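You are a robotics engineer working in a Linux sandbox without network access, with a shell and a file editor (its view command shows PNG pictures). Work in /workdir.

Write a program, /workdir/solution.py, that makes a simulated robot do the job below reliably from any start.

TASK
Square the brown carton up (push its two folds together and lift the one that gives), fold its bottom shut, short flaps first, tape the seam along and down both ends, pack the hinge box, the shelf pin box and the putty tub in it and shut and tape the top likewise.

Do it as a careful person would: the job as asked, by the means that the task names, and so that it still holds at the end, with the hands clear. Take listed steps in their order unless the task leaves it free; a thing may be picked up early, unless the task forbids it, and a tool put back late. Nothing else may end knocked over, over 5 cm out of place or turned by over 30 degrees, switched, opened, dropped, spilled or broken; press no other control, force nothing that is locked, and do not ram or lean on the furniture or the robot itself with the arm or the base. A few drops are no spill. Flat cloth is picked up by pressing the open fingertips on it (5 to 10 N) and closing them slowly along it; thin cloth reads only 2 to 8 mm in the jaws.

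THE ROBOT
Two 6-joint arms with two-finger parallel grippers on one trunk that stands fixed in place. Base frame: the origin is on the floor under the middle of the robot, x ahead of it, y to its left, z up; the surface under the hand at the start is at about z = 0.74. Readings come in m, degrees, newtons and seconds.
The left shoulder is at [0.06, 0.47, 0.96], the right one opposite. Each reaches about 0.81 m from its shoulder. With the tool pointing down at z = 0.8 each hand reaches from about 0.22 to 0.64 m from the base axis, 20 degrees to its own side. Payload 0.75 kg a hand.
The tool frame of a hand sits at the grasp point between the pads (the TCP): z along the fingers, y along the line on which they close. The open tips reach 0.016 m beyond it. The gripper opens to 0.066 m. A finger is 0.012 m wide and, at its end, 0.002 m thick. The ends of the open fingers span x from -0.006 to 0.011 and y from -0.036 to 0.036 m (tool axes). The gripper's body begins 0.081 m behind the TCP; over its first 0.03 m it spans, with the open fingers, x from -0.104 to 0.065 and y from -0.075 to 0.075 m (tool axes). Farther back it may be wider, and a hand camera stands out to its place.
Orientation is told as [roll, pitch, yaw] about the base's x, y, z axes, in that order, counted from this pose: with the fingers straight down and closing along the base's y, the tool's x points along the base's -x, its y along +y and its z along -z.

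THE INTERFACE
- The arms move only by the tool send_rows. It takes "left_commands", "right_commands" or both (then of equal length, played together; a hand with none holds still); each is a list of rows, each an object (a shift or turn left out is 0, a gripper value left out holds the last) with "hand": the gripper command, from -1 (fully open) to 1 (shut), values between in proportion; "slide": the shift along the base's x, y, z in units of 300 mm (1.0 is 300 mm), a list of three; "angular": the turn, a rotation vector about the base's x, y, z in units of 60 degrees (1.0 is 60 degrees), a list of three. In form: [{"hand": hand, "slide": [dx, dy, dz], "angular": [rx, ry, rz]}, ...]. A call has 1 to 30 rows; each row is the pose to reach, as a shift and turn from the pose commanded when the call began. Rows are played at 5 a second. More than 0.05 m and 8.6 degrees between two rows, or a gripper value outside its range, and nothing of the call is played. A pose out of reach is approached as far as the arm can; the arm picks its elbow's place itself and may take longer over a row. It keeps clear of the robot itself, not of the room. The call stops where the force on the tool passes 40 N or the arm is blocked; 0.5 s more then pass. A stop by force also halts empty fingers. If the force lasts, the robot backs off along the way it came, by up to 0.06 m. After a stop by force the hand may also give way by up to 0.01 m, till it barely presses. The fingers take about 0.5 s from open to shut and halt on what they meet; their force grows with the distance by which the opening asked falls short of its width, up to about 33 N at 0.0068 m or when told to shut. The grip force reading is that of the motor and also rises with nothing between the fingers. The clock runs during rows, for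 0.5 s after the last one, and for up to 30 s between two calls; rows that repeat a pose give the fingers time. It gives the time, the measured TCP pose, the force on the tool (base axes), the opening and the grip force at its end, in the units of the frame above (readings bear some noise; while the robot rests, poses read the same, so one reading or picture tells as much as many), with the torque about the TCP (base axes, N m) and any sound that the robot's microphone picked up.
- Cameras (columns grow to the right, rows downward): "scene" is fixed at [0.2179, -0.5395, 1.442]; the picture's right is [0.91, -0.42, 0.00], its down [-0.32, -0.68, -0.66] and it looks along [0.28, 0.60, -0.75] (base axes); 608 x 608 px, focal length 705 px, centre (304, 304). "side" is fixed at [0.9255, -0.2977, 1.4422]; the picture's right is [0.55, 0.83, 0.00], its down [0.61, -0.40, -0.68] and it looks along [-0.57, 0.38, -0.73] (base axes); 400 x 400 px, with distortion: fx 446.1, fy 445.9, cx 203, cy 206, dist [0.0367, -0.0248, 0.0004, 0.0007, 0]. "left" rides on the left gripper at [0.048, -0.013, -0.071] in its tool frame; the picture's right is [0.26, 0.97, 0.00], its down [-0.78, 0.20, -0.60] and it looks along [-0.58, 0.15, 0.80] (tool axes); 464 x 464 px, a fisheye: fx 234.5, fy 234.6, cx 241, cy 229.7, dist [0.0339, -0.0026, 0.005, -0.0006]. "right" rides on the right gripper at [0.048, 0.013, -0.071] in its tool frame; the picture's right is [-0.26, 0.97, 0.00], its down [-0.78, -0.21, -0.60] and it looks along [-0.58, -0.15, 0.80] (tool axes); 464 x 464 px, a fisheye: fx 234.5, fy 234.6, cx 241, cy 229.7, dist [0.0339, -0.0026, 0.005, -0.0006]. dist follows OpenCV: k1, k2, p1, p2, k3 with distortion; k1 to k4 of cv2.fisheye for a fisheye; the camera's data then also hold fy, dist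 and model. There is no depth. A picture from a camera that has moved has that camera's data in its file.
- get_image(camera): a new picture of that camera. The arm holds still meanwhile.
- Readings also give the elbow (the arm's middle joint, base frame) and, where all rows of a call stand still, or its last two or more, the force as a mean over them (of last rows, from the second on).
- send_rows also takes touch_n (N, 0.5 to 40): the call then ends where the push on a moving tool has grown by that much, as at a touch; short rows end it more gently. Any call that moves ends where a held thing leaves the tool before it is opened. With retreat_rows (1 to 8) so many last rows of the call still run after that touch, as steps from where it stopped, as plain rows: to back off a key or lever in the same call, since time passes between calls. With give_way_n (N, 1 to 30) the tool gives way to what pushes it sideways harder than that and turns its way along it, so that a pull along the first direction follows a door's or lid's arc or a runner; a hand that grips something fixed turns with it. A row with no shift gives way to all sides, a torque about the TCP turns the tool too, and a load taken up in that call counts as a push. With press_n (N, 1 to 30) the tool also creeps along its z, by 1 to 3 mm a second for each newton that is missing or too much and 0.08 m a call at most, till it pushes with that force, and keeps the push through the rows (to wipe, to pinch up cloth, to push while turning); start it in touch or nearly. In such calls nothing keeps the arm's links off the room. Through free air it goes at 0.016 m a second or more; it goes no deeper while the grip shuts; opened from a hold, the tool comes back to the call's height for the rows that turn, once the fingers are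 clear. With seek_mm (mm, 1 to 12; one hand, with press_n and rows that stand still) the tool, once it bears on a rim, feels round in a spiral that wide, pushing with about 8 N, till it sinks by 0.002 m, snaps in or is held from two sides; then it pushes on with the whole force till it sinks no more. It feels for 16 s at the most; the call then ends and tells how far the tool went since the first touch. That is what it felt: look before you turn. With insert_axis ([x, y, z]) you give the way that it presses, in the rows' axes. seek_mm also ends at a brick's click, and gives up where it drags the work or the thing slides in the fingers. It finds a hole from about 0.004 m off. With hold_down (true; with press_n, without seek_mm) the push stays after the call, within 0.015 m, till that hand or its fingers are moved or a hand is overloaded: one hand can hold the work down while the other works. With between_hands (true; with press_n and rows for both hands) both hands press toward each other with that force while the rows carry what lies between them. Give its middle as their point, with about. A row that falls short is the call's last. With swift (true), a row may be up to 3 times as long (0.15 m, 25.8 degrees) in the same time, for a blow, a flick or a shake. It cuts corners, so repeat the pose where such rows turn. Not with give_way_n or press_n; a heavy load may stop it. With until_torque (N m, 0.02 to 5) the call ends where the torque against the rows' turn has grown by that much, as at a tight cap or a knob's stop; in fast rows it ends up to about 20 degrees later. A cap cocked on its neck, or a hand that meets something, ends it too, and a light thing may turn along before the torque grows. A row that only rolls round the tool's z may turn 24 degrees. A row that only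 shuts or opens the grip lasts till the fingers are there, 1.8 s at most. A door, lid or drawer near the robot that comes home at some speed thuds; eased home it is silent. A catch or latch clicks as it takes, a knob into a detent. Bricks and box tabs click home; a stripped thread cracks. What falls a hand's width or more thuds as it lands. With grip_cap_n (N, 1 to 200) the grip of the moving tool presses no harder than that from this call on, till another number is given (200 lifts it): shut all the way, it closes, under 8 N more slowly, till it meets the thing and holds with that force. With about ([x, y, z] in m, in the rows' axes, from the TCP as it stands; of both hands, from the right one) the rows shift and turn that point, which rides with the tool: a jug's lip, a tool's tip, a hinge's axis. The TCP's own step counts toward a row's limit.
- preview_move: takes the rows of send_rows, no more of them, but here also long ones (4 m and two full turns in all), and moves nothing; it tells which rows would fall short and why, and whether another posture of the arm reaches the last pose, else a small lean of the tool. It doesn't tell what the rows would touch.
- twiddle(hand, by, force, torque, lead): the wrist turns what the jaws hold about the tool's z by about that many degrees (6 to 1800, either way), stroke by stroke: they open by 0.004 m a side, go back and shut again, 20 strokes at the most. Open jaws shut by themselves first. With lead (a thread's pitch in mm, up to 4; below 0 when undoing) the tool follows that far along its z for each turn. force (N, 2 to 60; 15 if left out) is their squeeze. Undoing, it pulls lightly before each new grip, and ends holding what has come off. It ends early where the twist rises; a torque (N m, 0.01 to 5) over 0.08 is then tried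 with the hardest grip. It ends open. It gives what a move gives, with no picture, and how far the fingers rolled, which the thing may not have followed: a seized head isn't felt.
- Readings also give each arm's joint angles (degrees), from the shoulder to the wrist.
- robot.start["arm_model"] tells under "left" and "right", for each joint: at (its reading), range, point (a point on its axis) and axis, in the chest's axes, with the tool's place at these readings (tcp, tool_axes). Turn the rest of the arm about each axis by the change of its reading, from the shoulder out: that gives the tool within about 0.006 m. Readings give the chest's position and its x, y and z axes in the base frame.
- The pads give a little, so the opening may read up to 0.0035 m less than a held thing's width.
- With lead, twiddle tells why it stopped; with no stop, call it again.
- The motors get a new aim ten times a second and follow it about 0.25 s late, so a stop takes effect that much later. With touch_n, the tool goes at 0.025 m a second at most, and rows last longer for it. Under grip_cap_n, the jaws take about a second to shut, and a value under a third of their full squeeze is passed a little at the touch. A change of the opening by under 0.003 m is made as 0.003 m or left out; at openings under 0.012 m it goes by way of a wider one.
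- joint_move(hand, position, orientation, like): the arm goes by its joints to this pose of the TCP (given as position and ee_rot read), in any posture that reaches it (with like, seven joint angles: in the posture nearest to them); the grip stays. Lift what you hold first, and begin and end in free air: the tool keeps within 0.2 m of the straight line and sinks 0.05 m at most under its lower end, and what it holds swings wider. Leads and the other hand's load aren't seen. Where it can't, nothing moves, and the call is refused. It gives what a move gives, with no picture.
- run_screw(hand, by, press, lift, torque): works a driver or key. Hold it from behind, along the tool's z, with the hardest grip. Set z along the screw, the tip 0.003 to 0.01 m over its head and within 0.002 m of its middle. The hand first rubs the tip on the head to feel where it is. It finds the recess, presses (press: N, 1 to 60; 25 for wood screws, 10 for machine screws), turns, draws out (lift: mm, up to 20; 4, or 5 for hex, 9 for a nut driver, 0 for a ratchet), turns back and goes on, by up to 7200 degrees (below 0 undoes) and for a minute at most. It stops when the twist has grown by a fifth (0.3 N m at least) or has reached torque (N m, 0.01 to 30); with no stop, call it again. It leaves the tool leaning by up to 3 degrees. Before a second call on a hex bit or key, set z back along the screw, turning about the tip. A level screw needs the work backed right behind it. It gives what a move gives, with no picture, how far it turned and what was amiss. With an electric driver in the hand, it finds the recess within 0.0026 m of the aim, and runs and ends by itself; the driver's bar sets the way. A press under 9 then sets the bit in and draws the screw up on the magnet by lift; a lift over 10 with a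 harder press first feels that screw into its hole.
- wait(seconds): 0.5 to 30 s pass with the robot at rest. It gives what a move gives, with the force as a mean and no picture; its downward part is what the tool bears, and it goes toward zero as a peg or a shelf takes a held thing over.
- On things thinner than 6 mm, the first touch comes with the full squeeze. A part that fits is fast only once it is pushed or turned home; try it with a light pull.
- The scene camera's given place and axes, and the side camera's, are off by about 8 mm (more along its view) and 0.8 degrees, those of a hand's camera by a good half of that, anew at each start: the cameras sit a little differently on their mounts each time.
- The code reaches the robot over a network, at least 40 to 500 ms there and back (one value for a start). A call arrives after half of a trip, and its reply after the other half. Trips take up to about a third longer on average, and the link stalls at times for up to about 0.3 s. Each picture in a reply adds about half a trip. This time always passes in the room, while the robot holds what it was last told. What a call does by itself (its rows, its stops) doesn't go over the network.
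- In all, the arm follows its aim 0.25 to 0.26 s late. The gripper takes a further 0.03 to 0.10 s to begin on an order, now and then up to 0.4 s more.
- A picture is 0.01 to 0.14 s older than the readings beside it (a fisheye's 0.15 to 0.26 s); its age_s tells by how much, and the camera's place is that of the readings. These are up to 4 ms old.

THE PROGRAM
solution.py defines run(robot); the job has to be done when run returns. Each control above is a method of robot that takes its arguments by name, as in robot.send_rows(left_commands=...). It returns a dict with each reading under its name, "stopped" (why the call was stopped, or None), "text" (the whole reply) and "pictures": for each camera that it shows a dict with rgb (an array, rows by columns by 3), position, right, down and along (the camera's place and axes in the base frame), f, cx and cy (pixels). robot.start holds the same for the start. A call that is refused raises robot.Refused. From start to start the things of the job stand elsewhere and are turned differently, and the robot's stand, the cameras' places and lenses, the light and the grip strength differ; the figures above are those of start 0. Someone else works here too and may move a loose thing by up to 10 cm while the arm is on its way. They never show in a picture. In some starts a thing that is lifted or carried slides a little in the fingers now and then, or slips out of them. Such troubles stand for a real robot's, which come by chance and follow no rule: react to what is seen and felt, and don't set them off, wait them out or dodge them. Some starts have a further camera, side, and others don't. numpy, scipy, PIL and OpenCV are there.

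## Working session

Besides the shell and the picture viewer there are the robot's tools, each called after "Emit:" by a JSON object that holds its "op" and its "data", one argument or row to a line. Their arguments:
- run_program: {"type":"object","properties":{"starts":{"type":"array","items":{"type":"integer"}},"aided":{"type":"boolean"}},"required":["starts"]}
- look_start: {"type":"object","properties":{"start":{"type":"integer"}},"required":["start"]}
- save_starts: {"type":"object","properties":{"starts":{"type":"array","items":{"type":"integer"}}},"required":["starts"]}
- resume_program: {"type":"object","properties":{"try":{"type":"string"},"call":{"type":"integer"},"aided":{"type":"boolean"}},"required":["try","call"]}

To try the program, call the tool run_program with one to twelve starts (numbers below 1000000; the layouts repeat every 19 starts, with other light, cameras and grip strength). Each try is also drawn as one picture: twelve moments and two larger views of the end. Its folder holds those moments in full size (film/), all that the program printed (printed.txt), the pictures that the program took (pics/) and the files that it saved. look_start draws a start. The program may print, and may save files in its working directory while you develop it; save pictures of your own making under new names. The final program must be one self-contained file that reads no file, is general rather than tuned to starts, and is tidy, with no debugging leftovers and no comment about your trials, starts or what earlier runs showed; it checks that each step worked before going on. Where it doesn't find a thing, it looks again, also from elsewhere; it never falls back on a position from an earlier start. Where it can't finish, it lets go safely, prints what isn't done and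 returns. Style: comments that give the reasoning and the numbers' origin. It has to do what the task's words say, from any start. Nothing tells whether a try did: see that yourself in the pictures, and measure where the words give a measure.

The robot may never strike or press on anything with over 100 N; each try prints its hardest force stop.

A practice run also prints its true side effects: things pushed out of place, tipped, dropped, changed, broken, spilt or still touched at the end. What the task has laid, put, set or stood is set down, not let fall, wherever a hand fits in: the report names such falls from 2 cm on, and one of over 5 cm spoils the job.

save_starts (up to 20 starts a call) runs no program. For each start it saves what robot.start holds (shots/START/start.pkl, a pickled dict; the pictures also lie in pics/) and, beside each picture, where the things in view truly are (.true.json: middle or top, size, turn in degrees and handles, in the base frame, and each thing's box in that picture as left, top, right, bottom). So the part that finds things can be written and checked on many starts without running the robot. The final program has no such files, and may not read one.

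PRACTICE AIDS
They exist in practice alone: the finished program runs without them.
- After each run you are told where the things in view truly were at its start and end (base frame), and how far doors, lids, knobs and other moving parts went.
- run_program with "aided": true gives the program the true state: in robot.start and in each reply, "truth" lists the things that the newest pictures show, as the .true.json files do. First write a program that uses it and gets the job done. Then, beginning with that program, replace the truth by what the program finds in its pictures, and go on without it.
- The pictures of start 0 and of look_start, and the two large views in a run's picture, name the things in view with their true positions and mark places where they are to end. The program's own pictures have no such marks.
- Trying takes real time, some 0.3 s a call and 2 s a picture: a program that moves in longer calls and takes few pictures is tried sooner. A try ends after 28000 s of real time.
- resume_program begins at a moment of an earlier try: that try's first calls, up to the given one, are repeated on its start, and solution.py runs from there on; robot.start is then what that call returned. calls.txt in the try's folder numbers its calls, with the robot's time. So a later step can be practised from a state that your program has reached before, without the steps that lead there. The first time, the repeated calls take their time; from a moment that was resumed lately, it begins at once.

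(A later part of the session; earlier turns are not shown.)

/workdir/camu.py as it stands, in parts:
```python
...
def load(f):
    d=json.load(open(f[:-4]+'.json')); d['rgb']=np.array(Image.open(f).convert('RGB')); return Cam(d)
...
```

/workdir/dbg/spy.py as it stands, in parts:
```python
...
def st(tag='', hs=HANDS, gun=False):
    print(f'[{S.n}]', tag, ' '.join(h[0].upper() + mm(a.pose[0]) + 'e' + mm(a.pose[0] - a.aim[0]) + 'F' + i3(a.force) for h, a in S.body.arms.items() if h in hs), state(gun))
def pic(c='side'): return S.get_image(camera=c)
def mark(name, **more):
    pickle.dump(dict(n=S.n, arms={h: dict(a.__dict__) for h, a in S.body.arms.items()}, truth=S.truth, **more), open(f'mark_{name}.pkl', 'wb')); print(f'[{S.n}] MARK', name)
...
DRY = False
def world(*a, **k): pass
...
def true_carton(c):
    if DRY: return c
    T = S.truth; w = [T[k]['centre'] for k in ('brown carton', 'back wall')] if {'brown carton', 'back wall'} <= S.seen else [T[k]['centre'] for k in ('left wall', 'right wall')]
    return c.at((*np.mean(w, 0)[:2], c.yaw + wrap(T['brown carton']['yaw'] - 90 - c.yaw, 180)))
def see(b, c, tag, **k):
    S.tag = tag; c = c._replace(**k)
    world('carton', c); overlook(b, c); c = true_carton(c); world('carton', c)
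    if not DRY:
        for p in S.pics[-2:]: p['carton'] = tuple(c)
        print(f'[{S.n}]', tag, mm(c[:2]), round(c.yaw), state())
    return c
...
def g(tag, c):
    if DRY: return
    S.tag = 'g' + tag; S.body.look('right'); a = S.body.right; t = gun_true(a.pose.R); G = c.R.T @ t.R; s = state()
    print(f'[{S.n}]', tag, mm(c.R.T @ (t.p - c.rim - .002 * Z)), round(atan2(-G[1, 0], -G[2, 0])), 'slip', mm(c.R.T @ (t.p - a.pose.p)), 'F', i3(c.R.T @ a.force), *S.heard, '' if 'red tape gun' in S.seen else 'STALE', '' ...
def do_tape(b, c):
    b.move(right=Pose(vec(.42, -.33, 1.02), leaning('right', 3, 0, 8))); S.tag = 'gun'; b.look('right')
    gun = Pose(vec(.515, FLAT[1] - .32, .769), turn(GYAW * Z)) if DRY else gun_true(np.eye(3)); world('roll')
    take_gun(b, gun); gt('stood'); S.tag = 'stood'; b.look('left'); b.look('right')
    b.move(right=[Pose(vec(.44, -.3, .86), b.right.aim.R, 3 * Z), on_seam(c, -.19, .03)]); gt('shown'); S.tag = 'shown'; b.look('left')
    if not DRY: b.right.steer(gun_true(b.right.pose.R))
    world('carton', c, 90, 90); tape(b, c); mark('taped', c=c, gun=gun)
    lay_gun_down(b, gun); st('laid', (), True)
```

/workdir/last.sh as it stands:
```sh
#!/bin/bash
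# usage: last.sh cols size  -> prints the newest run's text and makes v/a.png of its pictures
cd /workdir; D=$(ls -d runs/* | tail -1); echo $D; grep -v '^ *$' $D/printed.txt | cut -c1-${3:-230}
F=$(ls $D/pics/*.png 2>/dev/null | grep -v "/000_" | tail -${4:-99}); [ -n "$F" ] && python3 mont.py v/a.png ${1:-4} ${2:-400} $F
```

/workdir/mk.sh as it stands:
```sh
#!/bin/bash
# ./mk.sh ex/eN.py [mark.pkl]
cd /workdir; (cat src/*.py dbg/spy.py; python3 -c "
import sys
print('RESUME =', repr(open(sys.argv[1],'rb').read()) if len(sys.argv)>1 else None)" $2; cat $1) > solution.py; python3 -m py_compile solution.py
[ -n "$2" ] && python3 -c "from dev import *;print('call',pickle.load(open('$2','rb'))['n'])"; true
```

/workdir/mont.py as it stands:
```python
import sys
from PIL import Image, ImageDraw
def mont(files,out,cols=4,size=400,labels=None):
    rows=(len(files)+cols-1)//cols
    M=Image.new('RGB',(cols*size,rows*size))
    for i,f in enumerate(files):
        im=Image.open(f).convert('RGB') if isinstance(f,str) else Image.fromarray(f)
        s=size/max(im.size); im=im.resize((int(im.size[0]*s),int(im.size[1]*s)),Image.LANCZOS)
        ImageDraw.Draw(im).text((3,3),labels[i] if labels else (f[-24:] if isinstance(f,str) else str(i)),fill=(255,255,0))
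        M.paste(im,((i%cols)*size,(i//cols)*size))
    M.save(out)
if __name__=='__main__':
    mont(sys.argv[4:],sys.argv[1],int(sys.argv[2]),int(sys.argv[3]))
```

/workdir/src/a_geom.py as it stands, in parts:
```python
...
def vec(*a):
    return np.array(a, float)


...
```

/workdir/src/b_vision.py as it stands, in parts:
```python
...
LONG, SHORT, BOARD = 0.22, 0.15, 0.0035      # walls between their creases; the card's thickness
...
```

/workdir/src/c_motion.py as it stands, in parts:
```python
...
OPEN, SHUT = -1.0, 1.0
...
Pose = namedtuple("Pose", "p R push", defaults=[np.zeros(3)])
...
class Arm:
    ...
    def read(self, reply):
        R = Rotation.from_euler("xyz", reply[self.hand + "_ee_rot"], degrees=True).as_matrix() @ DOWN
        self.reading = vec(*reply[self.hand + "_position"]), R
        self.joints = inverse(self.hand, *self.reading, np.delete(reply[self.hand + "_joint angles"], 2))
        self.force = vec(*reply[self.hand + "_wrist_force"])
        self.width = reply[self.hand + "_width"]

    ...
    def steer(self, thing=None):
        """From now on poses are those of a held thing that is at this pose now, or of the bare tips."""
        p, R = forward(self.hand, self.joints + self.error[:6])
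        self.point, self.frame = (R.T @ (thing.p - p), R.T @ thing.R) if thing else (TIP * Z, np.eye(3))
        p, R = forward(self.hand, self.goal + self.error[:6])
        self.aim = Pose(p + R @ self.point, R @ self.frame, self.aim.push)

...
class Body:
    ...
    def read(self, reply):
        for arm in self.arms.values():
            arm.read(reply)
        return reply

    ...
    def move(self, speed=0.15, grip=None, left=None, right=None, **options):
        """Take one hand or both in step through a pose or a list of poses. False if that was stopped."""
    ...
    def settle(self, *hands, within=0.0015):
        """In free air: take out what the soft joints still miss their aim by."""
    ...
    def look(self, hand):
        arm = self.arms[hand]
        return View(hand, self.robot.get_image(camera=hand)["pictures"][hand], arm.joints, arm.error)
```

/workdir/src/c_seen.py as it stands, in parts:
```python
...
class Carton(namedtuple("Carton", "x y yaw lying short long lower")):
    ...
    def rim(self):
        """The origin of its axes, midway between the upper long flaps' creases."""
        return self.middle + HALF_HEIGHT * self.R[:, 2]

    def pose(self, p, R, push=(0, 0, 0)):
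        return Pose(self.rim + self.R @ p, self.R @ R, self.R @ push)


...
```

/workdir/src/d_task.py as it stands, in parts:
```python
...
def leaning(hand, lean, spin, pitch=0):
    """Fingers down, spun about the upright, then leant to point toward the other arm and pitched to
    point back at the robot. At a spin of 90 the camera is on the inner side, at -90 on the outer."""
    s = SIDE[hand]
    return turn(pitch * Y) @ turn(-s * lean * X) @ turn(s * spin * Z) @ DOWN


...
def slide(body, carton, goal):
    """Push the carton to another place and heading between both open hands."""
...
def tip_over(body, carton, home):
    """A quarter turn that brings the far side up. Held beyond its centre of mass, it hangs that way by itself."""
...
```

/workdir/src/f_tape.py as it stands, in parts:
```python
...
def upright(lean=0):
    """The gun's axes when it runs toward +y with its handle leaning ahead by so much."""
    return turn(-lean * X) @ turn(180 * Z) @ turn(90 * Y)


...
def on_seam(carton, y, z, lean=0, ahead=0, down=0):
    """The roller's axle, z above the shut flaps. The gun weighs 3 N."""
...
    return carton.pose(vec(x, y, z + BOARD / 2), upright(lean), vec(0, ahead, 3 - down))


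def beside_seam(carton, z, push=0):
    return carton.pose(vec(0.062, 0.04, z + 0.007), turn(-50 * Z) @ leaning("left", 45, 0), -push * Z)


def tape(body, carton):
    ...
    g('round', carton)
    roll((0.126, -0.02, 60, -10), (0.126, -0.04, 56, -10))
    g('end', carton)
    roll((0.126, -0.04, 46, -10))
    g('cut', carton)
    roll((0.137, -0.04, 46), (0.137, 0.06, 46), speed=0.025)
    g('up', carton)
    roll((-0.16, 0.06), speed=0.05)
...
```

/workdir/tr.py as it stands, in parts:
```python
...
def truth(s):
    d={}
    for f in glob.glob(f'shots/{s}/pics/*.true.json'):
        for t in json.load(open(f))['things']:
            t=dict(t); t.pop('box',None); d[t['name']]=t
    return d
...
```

View /workdir/v/a.png

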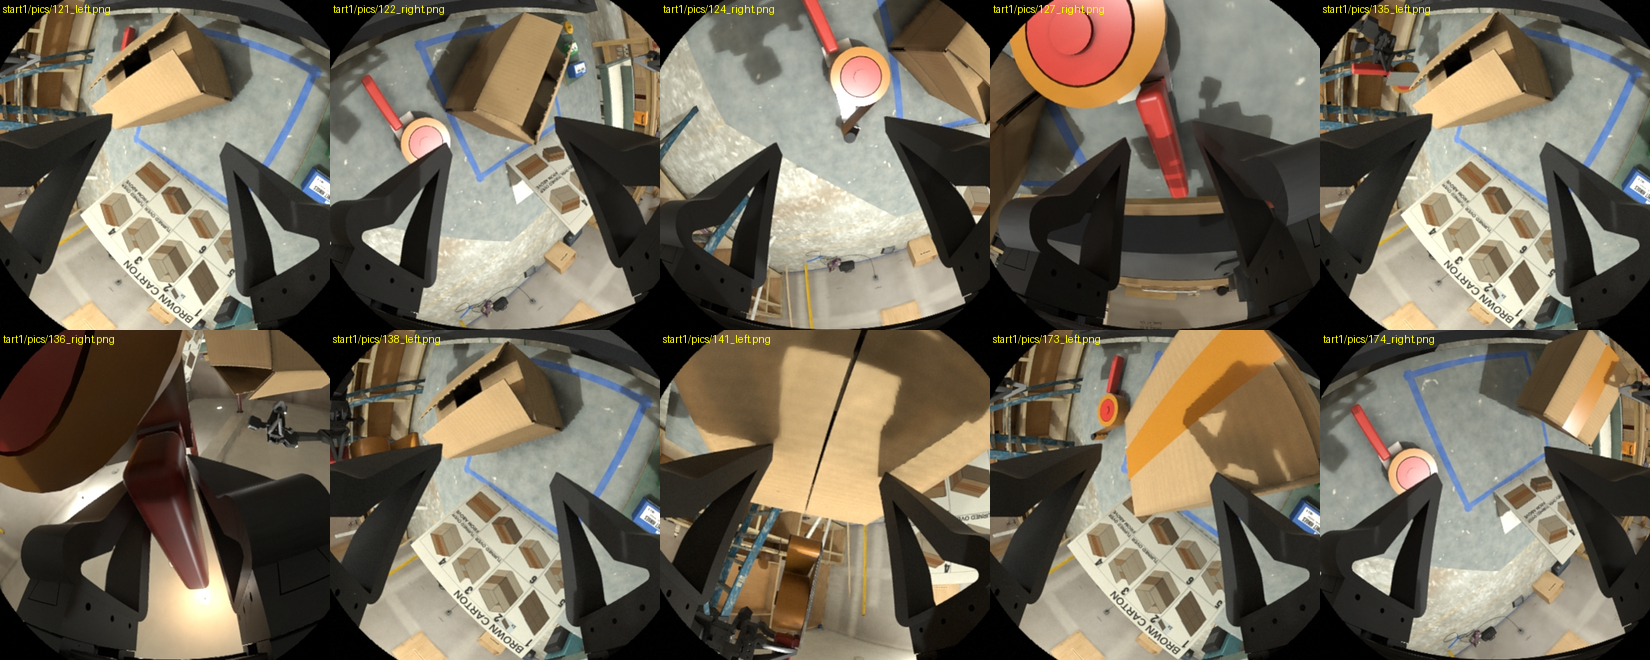

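```bash
cd /workdir
python3 - <<'E'
s=open('/workdir/src/f_tape.py').read()
s=s.replace("    body.move(grip=OPEN, left=[beside_seam(carton, 0), beside_seam(carton, 0.08)])","    body.move(0.08, left=[beside_seam(carton, 0), beside_seam(carton, 0.08)])")
s=s.replace('''    return carton.pose(vec(0, y, z + BOARD / 2), upright(lean)''','''    x = np.interp(y, (-0.1, 0.126), (np.interp(z, (-0.06, 0), (-0.003, -0.012)), 0.006))
    return carton.pose(vec(x, y, z + BOARD / 2), upright(lean)''')
open('/workdir/src/f_tape.py','w').write(s)
s=open('/workdir/dbg/spy.py').read()
s=s.replace("    if DRY: return\n    a = S.body.right; t =","    if DRY: return\n    S.tag = 'g' + tag; S.body.look('right'); a = S.body.right; t =")
s=s.replace("Pose(vec(.43, -.32, 1.0), leaning('right', 5, 0))","Pose(vec(.42, -.33, 1.02), leaning('right', 3, 0, 8))")
open('/workdir/dbg/spy.py','w').write(s)
E
cat > ex/f18.py <<'E'
def main(b):
    home,c=M['home'],M['c']
    do_tape(b,c); c=see(b,c,'taped',short=90,long=90); mark('done',home=home,c=c); world('carton')
    c=see(b,slide(b,c,home),'back'); world('carton'); c=see(b,tip_over(b,c,home),'lying2'); world('carton')
    c=see(b,tip_over(b,c,home),'upright'); mark('upright',home=home,c=c)
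    if not DRY and abs(S.truth['brown carton']['centre'][2]-.793)>.005: return
    P=lambda x,z,l=15: c.pose(vec(x,0,z-c.rim[2]),leaning('left',0,0,-l))
    b.move(right=Pose(vec(.39,c.y-.27,1.05),leaning('right',45,0,6)),left=P(.02,.97)); b.settle('left')
    for z in (.82,.80,.79,.78,.77):
        ok=b.move(.05,left=P(.028,z)); st(z,['left'])
        if b.left.pose.p[2]-z>.005: break
    pic('scene'); pic('right')
    for x in (.02,.014,.008,.002,-.004):
        b.move(.03,left=P(x,.80)); st(x,['left'])
    b.move(left=[P(.02,.8),P(.02,.97)])
E
./mk.sh ex/f18.py runs/047_start1/mark_swivel.pkl && python3 dry.py y=.03 | grep -v 'Rgun/carton .$' | grep -v goods
```

```text
call 95
<99> take_gun:719 do_tape:884 R lim5 9
<103> take_gun:726 do_tape:884 Rgun/table 2
<104> take_gun:726 do_tape:884 Rgun/table 6
<115> roll:752 tape:764 Rgun/carton 0, hands:bracket 15
<116> tape:766 do_tape:887 hands:bracket 16
<131> lay_gun_down:736 do_tape:888 R lim5 9
<136> both:575 slide:596 R elbow 36
<164> main:899 Lbracket/carton 3
<165> main:899 Lbracket/carton 1
<166> main:899 Lbracket/carton 1
<167> main:899 Lbracket/carton 2
<168> main:903 Lbracket/carton 1, Lcam/carton 5
<169> main:903 Lbracket/carton 6, Lcam/carton 2
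<170> main:903 Lbracket/carton 8, Lcam/carton 1
<171> main:903 Lcam/carton 1
<172> main:903 Lcam/carton 1, Lwrist/carton 6
<173> main:904 Lbracket/carton 4, Lcam/carton 5

time 169 calls 173
```

Emit:
{"op": "resume_program", "data": {
  "try": "047_start1",
  "call": 95,
  "aided": true
}}

```text
start 1: the program ran to its end; ended at 413 s after 100 calls; force stops 0; side effects: none; picture: runs/048_start1/film.png
truly, at the start (base frame, m): hinge box middle [0.431, 0.383, 0.77], turned -88.0 degrees; brown carton inside top [0.425, -0.045, 0.818], turned 90.0 degrees; shelf pin box middle [0.341, 0.374, 0.767], turned -80.0 degrees; putty tub middle [0.256, 0.366, 0.772], turned -84.0 degrees; brown carton left wall middle [0.38, -0.08, 0.748], turned to 2.0 degrees (shut 90.0, open 0.0); brown carton left top flap middle [0.295, -0.08, 0.748], turned to 0.0 degrees (shut 90.0, open 0.0); brown carton front top flap middle [0.291, -0.045, 0.742], turned to 0.0 degrees (shut 90.0, open 0.0); brown carton left bottom flap middle [0.465, -0.08, 0.748], turned to 0.0 degrees (shut 90.0, open 0.0); brown carton front bottom flap middle [0.469, -0.045, 0.742], turned to 0.0 degrees (shut 90.0, open 0.0); brown carton back wall middle [0.38, 0.105, 0.751], turned to 178.0 degrees (shut 90.0, open 0.0); brown carton back top flap middle [0.291, 0.105, 0.751], turned to 0.0 degrees (shut 90.0, open 0.0); brown carton back bottom flap middle [0.469, 0.105, 0.751], turned to 0.0 degrees (shut 90.0, open 0.0); brown carton right wall middle [0.38, 0.14, 0.744], turned to 2.0 degrees (shut 90.0, open 0.0); returns board middle [0.346, 0.375, 0.746], turned -84.0 degrees; brown carton right top flap middle [0.295, 0.14, 0.744], turned to -0.0 degrees (shut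 90.0, open 0.0); red tape gun middle [0.398, -0.26, 0.769], turned 7.0 degrees
truly, at the end (base frame, m): brown carton middle [0.285, 0.068, 0.792], turned 88.0 degrees; hinge box middle [0.431, 0.383, 0.77], turned -88.0 degrees; brown carton inside top [0.361, 0.065, 0.748], turned 88.0 degrees; shelf pin box middle [0.341, 0.374, 0.767], turned -80.0 degrees; putty tub middle [0.256, 0.366, 0.772], turned -84.0 degrees; brown carton back top flap middle [0.437, 0.062, 0.881], turned to 1.5 degrees (shut 90.0, open 0.0); brown carton front top flap middle [0.285, 0.068, 0.881], turned to 0.8 degrees (shut 90.0, open 0.0); brown carton right top flap middle [0.366, 0.177, 0.877], turned to 0.0 degrees (shut 90.0, open 0.0); brown carton left top flap middle [0.357, -0.047, 0.877], turned to -0.0 degrees (shut 90.0, open 0.0); brown carton back wall middle [0.438, 0.062, 0.792], turned to 90.1 degrees (shut 90.0, open 0.0); brown carton right wall middle [0.366, 0.177, 0.792], turned to 89.9 degrees (shut 90.0, open 0.0); brown carton left wall middle [0.357, -0.047, 0.792], turned to 89.9 degrees (shut 90.0, open 0.0); brown carton back bottom flap middle [0.4, 0.063, 0.742], turned to 90.2 degrees (shut 90.0, open 0.0); brown carton right bottom flap middle [0.365, 0.138, 0.746], turned to 89.9 degrees (shut 90.0, open 0.0); brown carton front bottom flap middle [0.323, 0.066, 0.742], turned to 90.2 degrees (shut 90.0, open 0.0); brown carton left bottom flap middle [0.358, -0.009, 0.746], turned to 89.9 degrees (shut 90.0, open 0.0)
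truly, parts that move: brown carton left wall turns from 90 (shut) to 0 (open) degrees: 2 at the start, 2 to 90 on the way, 89.9 at the end; brown carton left top flap turns from 90 (shut) to 0 (open) degrees: 0 at the start, 0 to 0 on the way, -0 at the end; brown carton front top flap turns from 90 (shut) to 0 (open) degrees: 0 at the start, 0 to 1.7 on the way, 0.8 at the end; brown carton left bottom flap turns from 90 (shut) to 0 (open) degrees: 0 at the start, 0 to 90 on the way, 89.9 at the end; brown carton front bottom flap turns from 90 (shut) to 0 (open) degrees: 0 at the start, 0 to 90.3 on the way, 90.2 at the end; brown carton back wall turns from 90 (shut) to 0 (open) degrees: 178 at the start, 90 to 178 on the way, 90.1 at the end; brown carton back top flap turns from 90 (shut) to 0 (open) degrees: 0 at the start, 0 to 1.5 on the way, 1.5 at the end; brown carton back bottom flap turns from 90 (shut) to 0 (open) degrees: 0 at the start, 0 to 90.3 on the way, 90.2 at the end
```

```bash
cd /workdir && ./last.sh 5 330 170 10
```

```text
runs/048_start1
[104] stood roller (402 -329 755) e (2 11 -3) slip (5 11 -1) (3 3 0) F (3 -1 -4) w 0.0218  BB=50 FB=50 LB=87 RB=87 W=90 ton(442 14 866) y130 t90
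[107] shown roller (504 -175 948) e (9 14 -2) slip (12 11 -1) (5 4 0) F (-5 -2 -4) w 0.0218  
[116] held (5 -186 29) 0 slip (-0 1 0) F (-5 0 -4)  FB=89 W=90 ton(442 13 866) y130 t90
[120] press (-3 -126 -87) -28 slip (2 -11 -12) F (4 -8 -8)  W=90 ton(442 13 866) y130 t90
[122] corner (5 -97 25) -26 slip (19 1 -3) F (1 -1 -9) rip  
[124] in (8 -37 12) -3 slip (17 2 -2) F (-2 -2 7) snap, rip, rip  
[129] edge (3 94 10) 30 slip (3 -2 -1) F (-3 -4 7) rip rip, rip, rip, rip  
[132] round (9 125 -36) 54 slip (-3 10 -14) F (1 4 -2) rip  W=90 ton(443 12 866) y130 t90
[134] end (5 127 -69) 49 slip (-5 14 -15) F (3 8 -4) rip  
[136] cut (7 128 -68) 40 slip (-5 16 -13) F (7 12 -6) snap  
[138] up (1 160 30) 40 slip (-3 17 -13) F (2 2 -8)  
[140] MARK taped
[145] LIMIT right (29 23 119 -173 -40 19) (29 21 119 -173 -42 19) (352 -287 774)
[146] laid  W=90 ton(444 11 866) y130 t90
[149] taped (384 -38) 40 W=90 ton(444 11 866) y130 t90
[149] MARK done
[158] back (334 66) 0 W=90 ton(411 65 866) y90 t90
[163] turned L(348 180 920)e(1 1 -2)F(4 4 -5) R(346 -48 918)e(-1 -0 -5)F(5 -3 -6) W=90 ton(333 66 950) y89 t170
[169] lying2 (343 67) -1 W=90 ton(343 67 895) y89 t180
[175] turned L(370 179 877)e(0 -0 -1)F(4 4 -5) R(368 -48 876)e(-2 -1 -3)F(4 -2 -6) W=90 ton(295 67 834) y89 t91
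[181] upright (374 66) -1 W=90 ton(297 67 792) y89 t90
[181] MARK upright
[183] 0.82 L(402 65 820)e(0 0 0)F(0 -0 2) W=90 ton(297 67 792) y89 t90
[184] 0.8 L(402 66 800)e(0 1 0)F(1 -1 2) W=90 ton(297 67 792) y89 t90
[185] 0.79 L(402 66 789)e(0 1 -1)F(-1 1 2) W=90 ton(297 67 792) y89 t90
[186] 0.78 L(403 65 781)e(2 -0 1)F(0 1 4) W=90 ton(297 67 792) y89 t90
[187] 0.77 L(408 63 780)e(7 -2 10)F(-0 2 13) W=90 ton(297 67 794) y89 t91
[190] 0.02 L(392 67 793)e(-1 2 -7)F(4 -7 -3) W=90 ton(296 68 792) y89 t90
[191] 0.014 L(387 67 793)e(-1 2 -7)F(4 -6 -2) W=90 ton(296 68 792) y89 t90
[192] 0.008 L(381 67 794)e(-0 2 -6)F(5 -7 -2) W=90 ton(295 68 792) y89 t90
[193] 0.002 L(376 67 796)e(1 2 -4)F(3 -6 -3) W=90 ton(290 68 792) y89 t90
[194] -0.004 L(370 68 795)e(1 3 -5)F(4 -5 -3) W=90 ton(285 68 792) y88 t90
```

View /workdir/v/a.png

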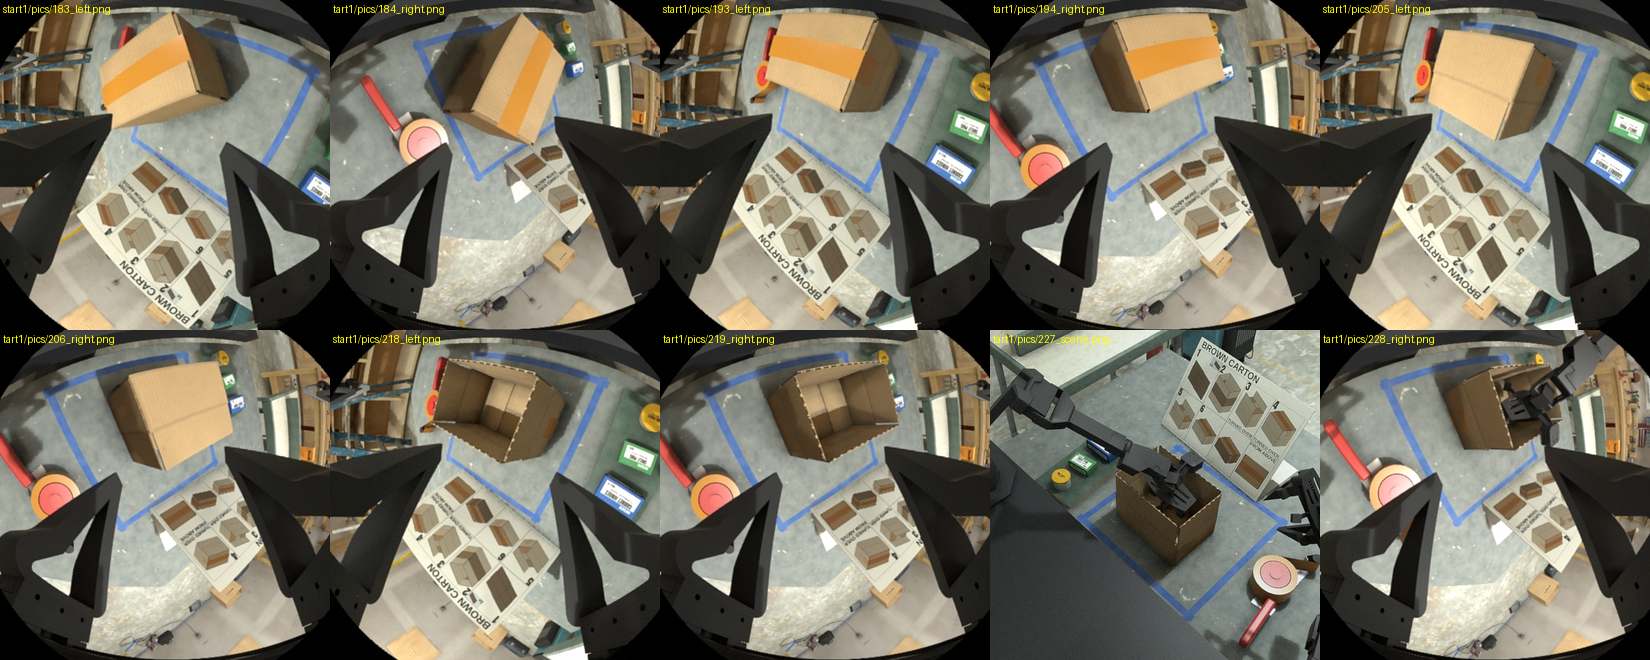

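```bash
cd /workdir
python3 - <<'E'
import cv2,numpy as np
def c(f,x,y,w=120): return cv2.resize(cv2.imread(f)[y:y+w,x:x+w],(400,400),interpolation=cv2.INTER_CUBIC)
d='runs/048_start1/pics/'
ims=[c(d+'194_right.png',130,30),c(d+'184_right.png',140,105),c(d+'193_left.png',230,40),c('runs/047_start1/pics/174_right.png',270,50)]
cv2.imwrite('v/a.png',np.clip(np.hstack(ims).astype(float)*1.9,0,255).astype(np.uint8))
E
python3 - <<'E'
import pickle,glob
for r in ('036','037','047','048'):
    C=pickle.load(open(glob.glob(f'/workdir/runs/{r}*')[0]+'/calls.pkl','rb')) if 0 else None
E
for r in 036 037; do grep -v '^ *$' runs/$r*/printed.txt | cut -c1-100 | head -9; done
```

```text
[156] press (1 -124 -78) slip (5 -4 -3) F (5 -7 -7) [] W=88 carton(418 21 866) y131.0 t90
[157] -0.04 (3 -124 -55) slip (5 -6 -3) F (1 -4 -10) [] 
[158] -0.015 (4 -125 -32) slip (6 -7 -4) F (1 -6 -9) ['rip'] 
[159] corner (9 -118 6) slip (9 -7 -5) F (2 -3 -9) ['rip'] 
[160] over (8 -119 6) slip (9 -9 -6) F (7 -4 -3) ['rip'] 
[161] down (7 -118 6) slip (11 -9 -3) F (0 -5 2) [] 
[162] in (4 -118 7) slip (5 -32 -2) F (-3 -8 7) [] 
[163] MARK half
[164] left off (18 -37 -4) slip (24 1 -4) F (0 -0 -3) [] W=89 carton(364 112 866) y137.0 t90
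[156] press (0 -125 -77) slip (4 -5 -2) F (2 -7 -7) [] W=88 carton(418 21 866) y131.0 t90
[157] -0.04 (1 -125 -58) slip (5 -8 -6) F (1 -4 -10) [] 
[158] -0.015 (4 -125 -34) slip (7 -7 -6) F (2 -5 -9) ['rip'] 
[159] corner (15 -103 24) slip (17 -4 -3) F (2 -1 -9) ['rip'] 
[160] over (13 -102 14) slip (16 -6 -4) F (8 -0 -5) [] 
[161] down (14 -92 12) slip (16 3 0) F (0 -2 9) ['rip'] 
[162] in (8 -34 11) slip (9 6 0) F (-3 -2 5) ['rip, rip'] 
[163] MARK half
[164] left off (7 -34 11) slip (8 6 0) F (-3 -2 4) [] 
```

View /workdir/v/a.png

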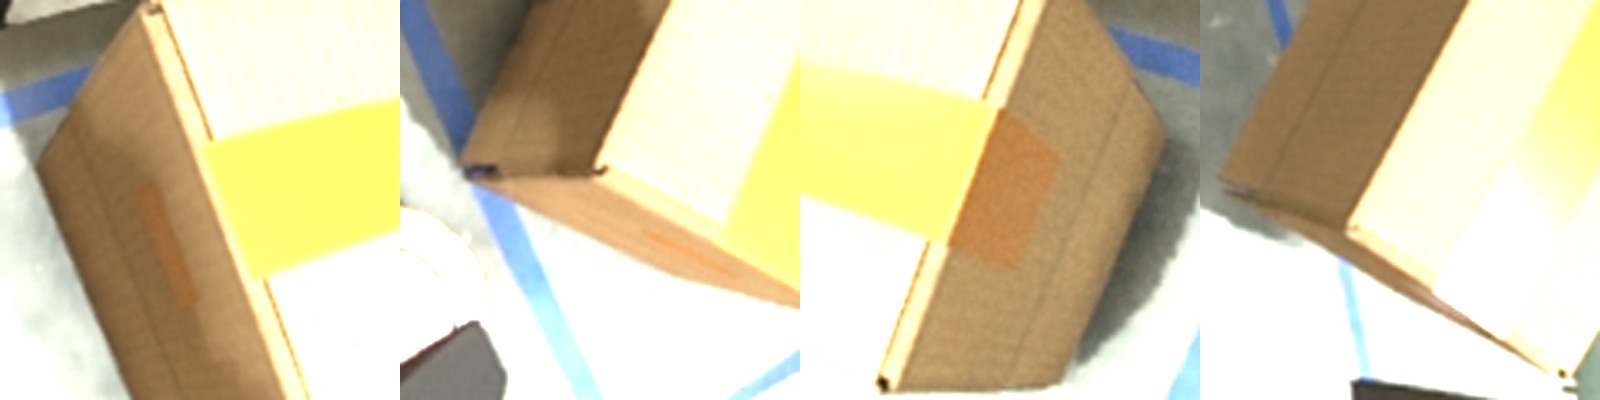

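```bash
cd /workdir && cat > mkmark.py <<'E'
"""mkmark.py RUN n [other_mark.pkl] -> /workdir/m.pkl"""
from dev import *
D=sorted(glob.glob('/workdir/runs/'+sys.argv[1]+'*'))[-1]; n=int(sys.argv[2])
M=pickle.load(open(sys.argv[3],'rb')) if len(sys.argv)>3 else {}
T=M.get('truth',{})
for c in pickle.load(open(D+'/calls.pkl','rb')):
    if c['n']<=n: T.update({t['name'].replace('brown carton ',''):t for t in c['rep'].get('truth') or []}); M.update(arms=c['arms'])
M.update(n=n,truth=T); pickle.dump(M,open('/workdir/m.pkl','wb'))
E
python3 mkmark.py 048 116 runs/047_start1/mark_swivel.pkl
cat > ex/f19.py <<'E'
def main(b):
    c=M['c']
    if DRY and 'top' in sys.argv: c=c._replace(lower=90)
    def roll(*st): return b.move(.03,right=[on_seam(c,*s) for s in st])
    L=-47
    b.move(.08,right=on_seam(c,-.15,-.045,L)); b.settle('right')
    roll((-.126,-.045,L),(-.126,-.045,L,16)); g('press',c)
    for z in (-.035,-.025,-.015,-.005,.005):
        roll((-.126,z,L,16,-2)); g(str(z),c)
    pic('scene'); roll((-.126,.015,L,8,-2)); g('c1',c)
    roll((-0.126, 0.026, -30, 5, -2)); g('corner',c)
    roll((-0.103, 0.022, -15, 1, -1), (-0.103, 0.012, -5, 1, 10), (-0.05, 0.012, 0, 2, 10)); g('in',c); pic('scene')
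E
./mk.sh ex/f19.py m.pkl && python3 dry.py y=.03 top -v | head -4
```

```text
call 116
<117> main:895 Rgun/roll 2 R(11 37 114 -24 -65 58)
<118> roll:893 main:896 Rgun/roll 2 R(14 36 117 -20 -66 56)
<119> roll:893 main:898 Rgun/roll 3 R(14 34 117 -20 -65 56)
<120> roll:893 main:898 Rgun/roll 1 R(14 32 118 -20 -63 57)
```

```bash
cd /workdir && ls && wc -l src/*.py dbg/spy.py
```

```text
__pycache__
calls.py
camu.py
crop.py
dbg
dev.py
dry.py
ex
kin.py
last.sh
lg.py
lib0.py
m.pkl
mk.sh
mkmark.py
mont.py
pics
runs
shots
solution.py
src
start0
t1.py
t10.py
t2.py
t3.py
t4.py
t5.py
t6.py
t7.py
t8.py
t9.py
tr.py
v
  112 src/a_geom.py
  176 src/b_vision.py
  157 src/c_motion.py
   35 src/c_seen.py
  152 src/d_task.py
   65 src/e_shut.py
   86 src/f_tape.py
  105 dbg/spy.py
  888 total
```

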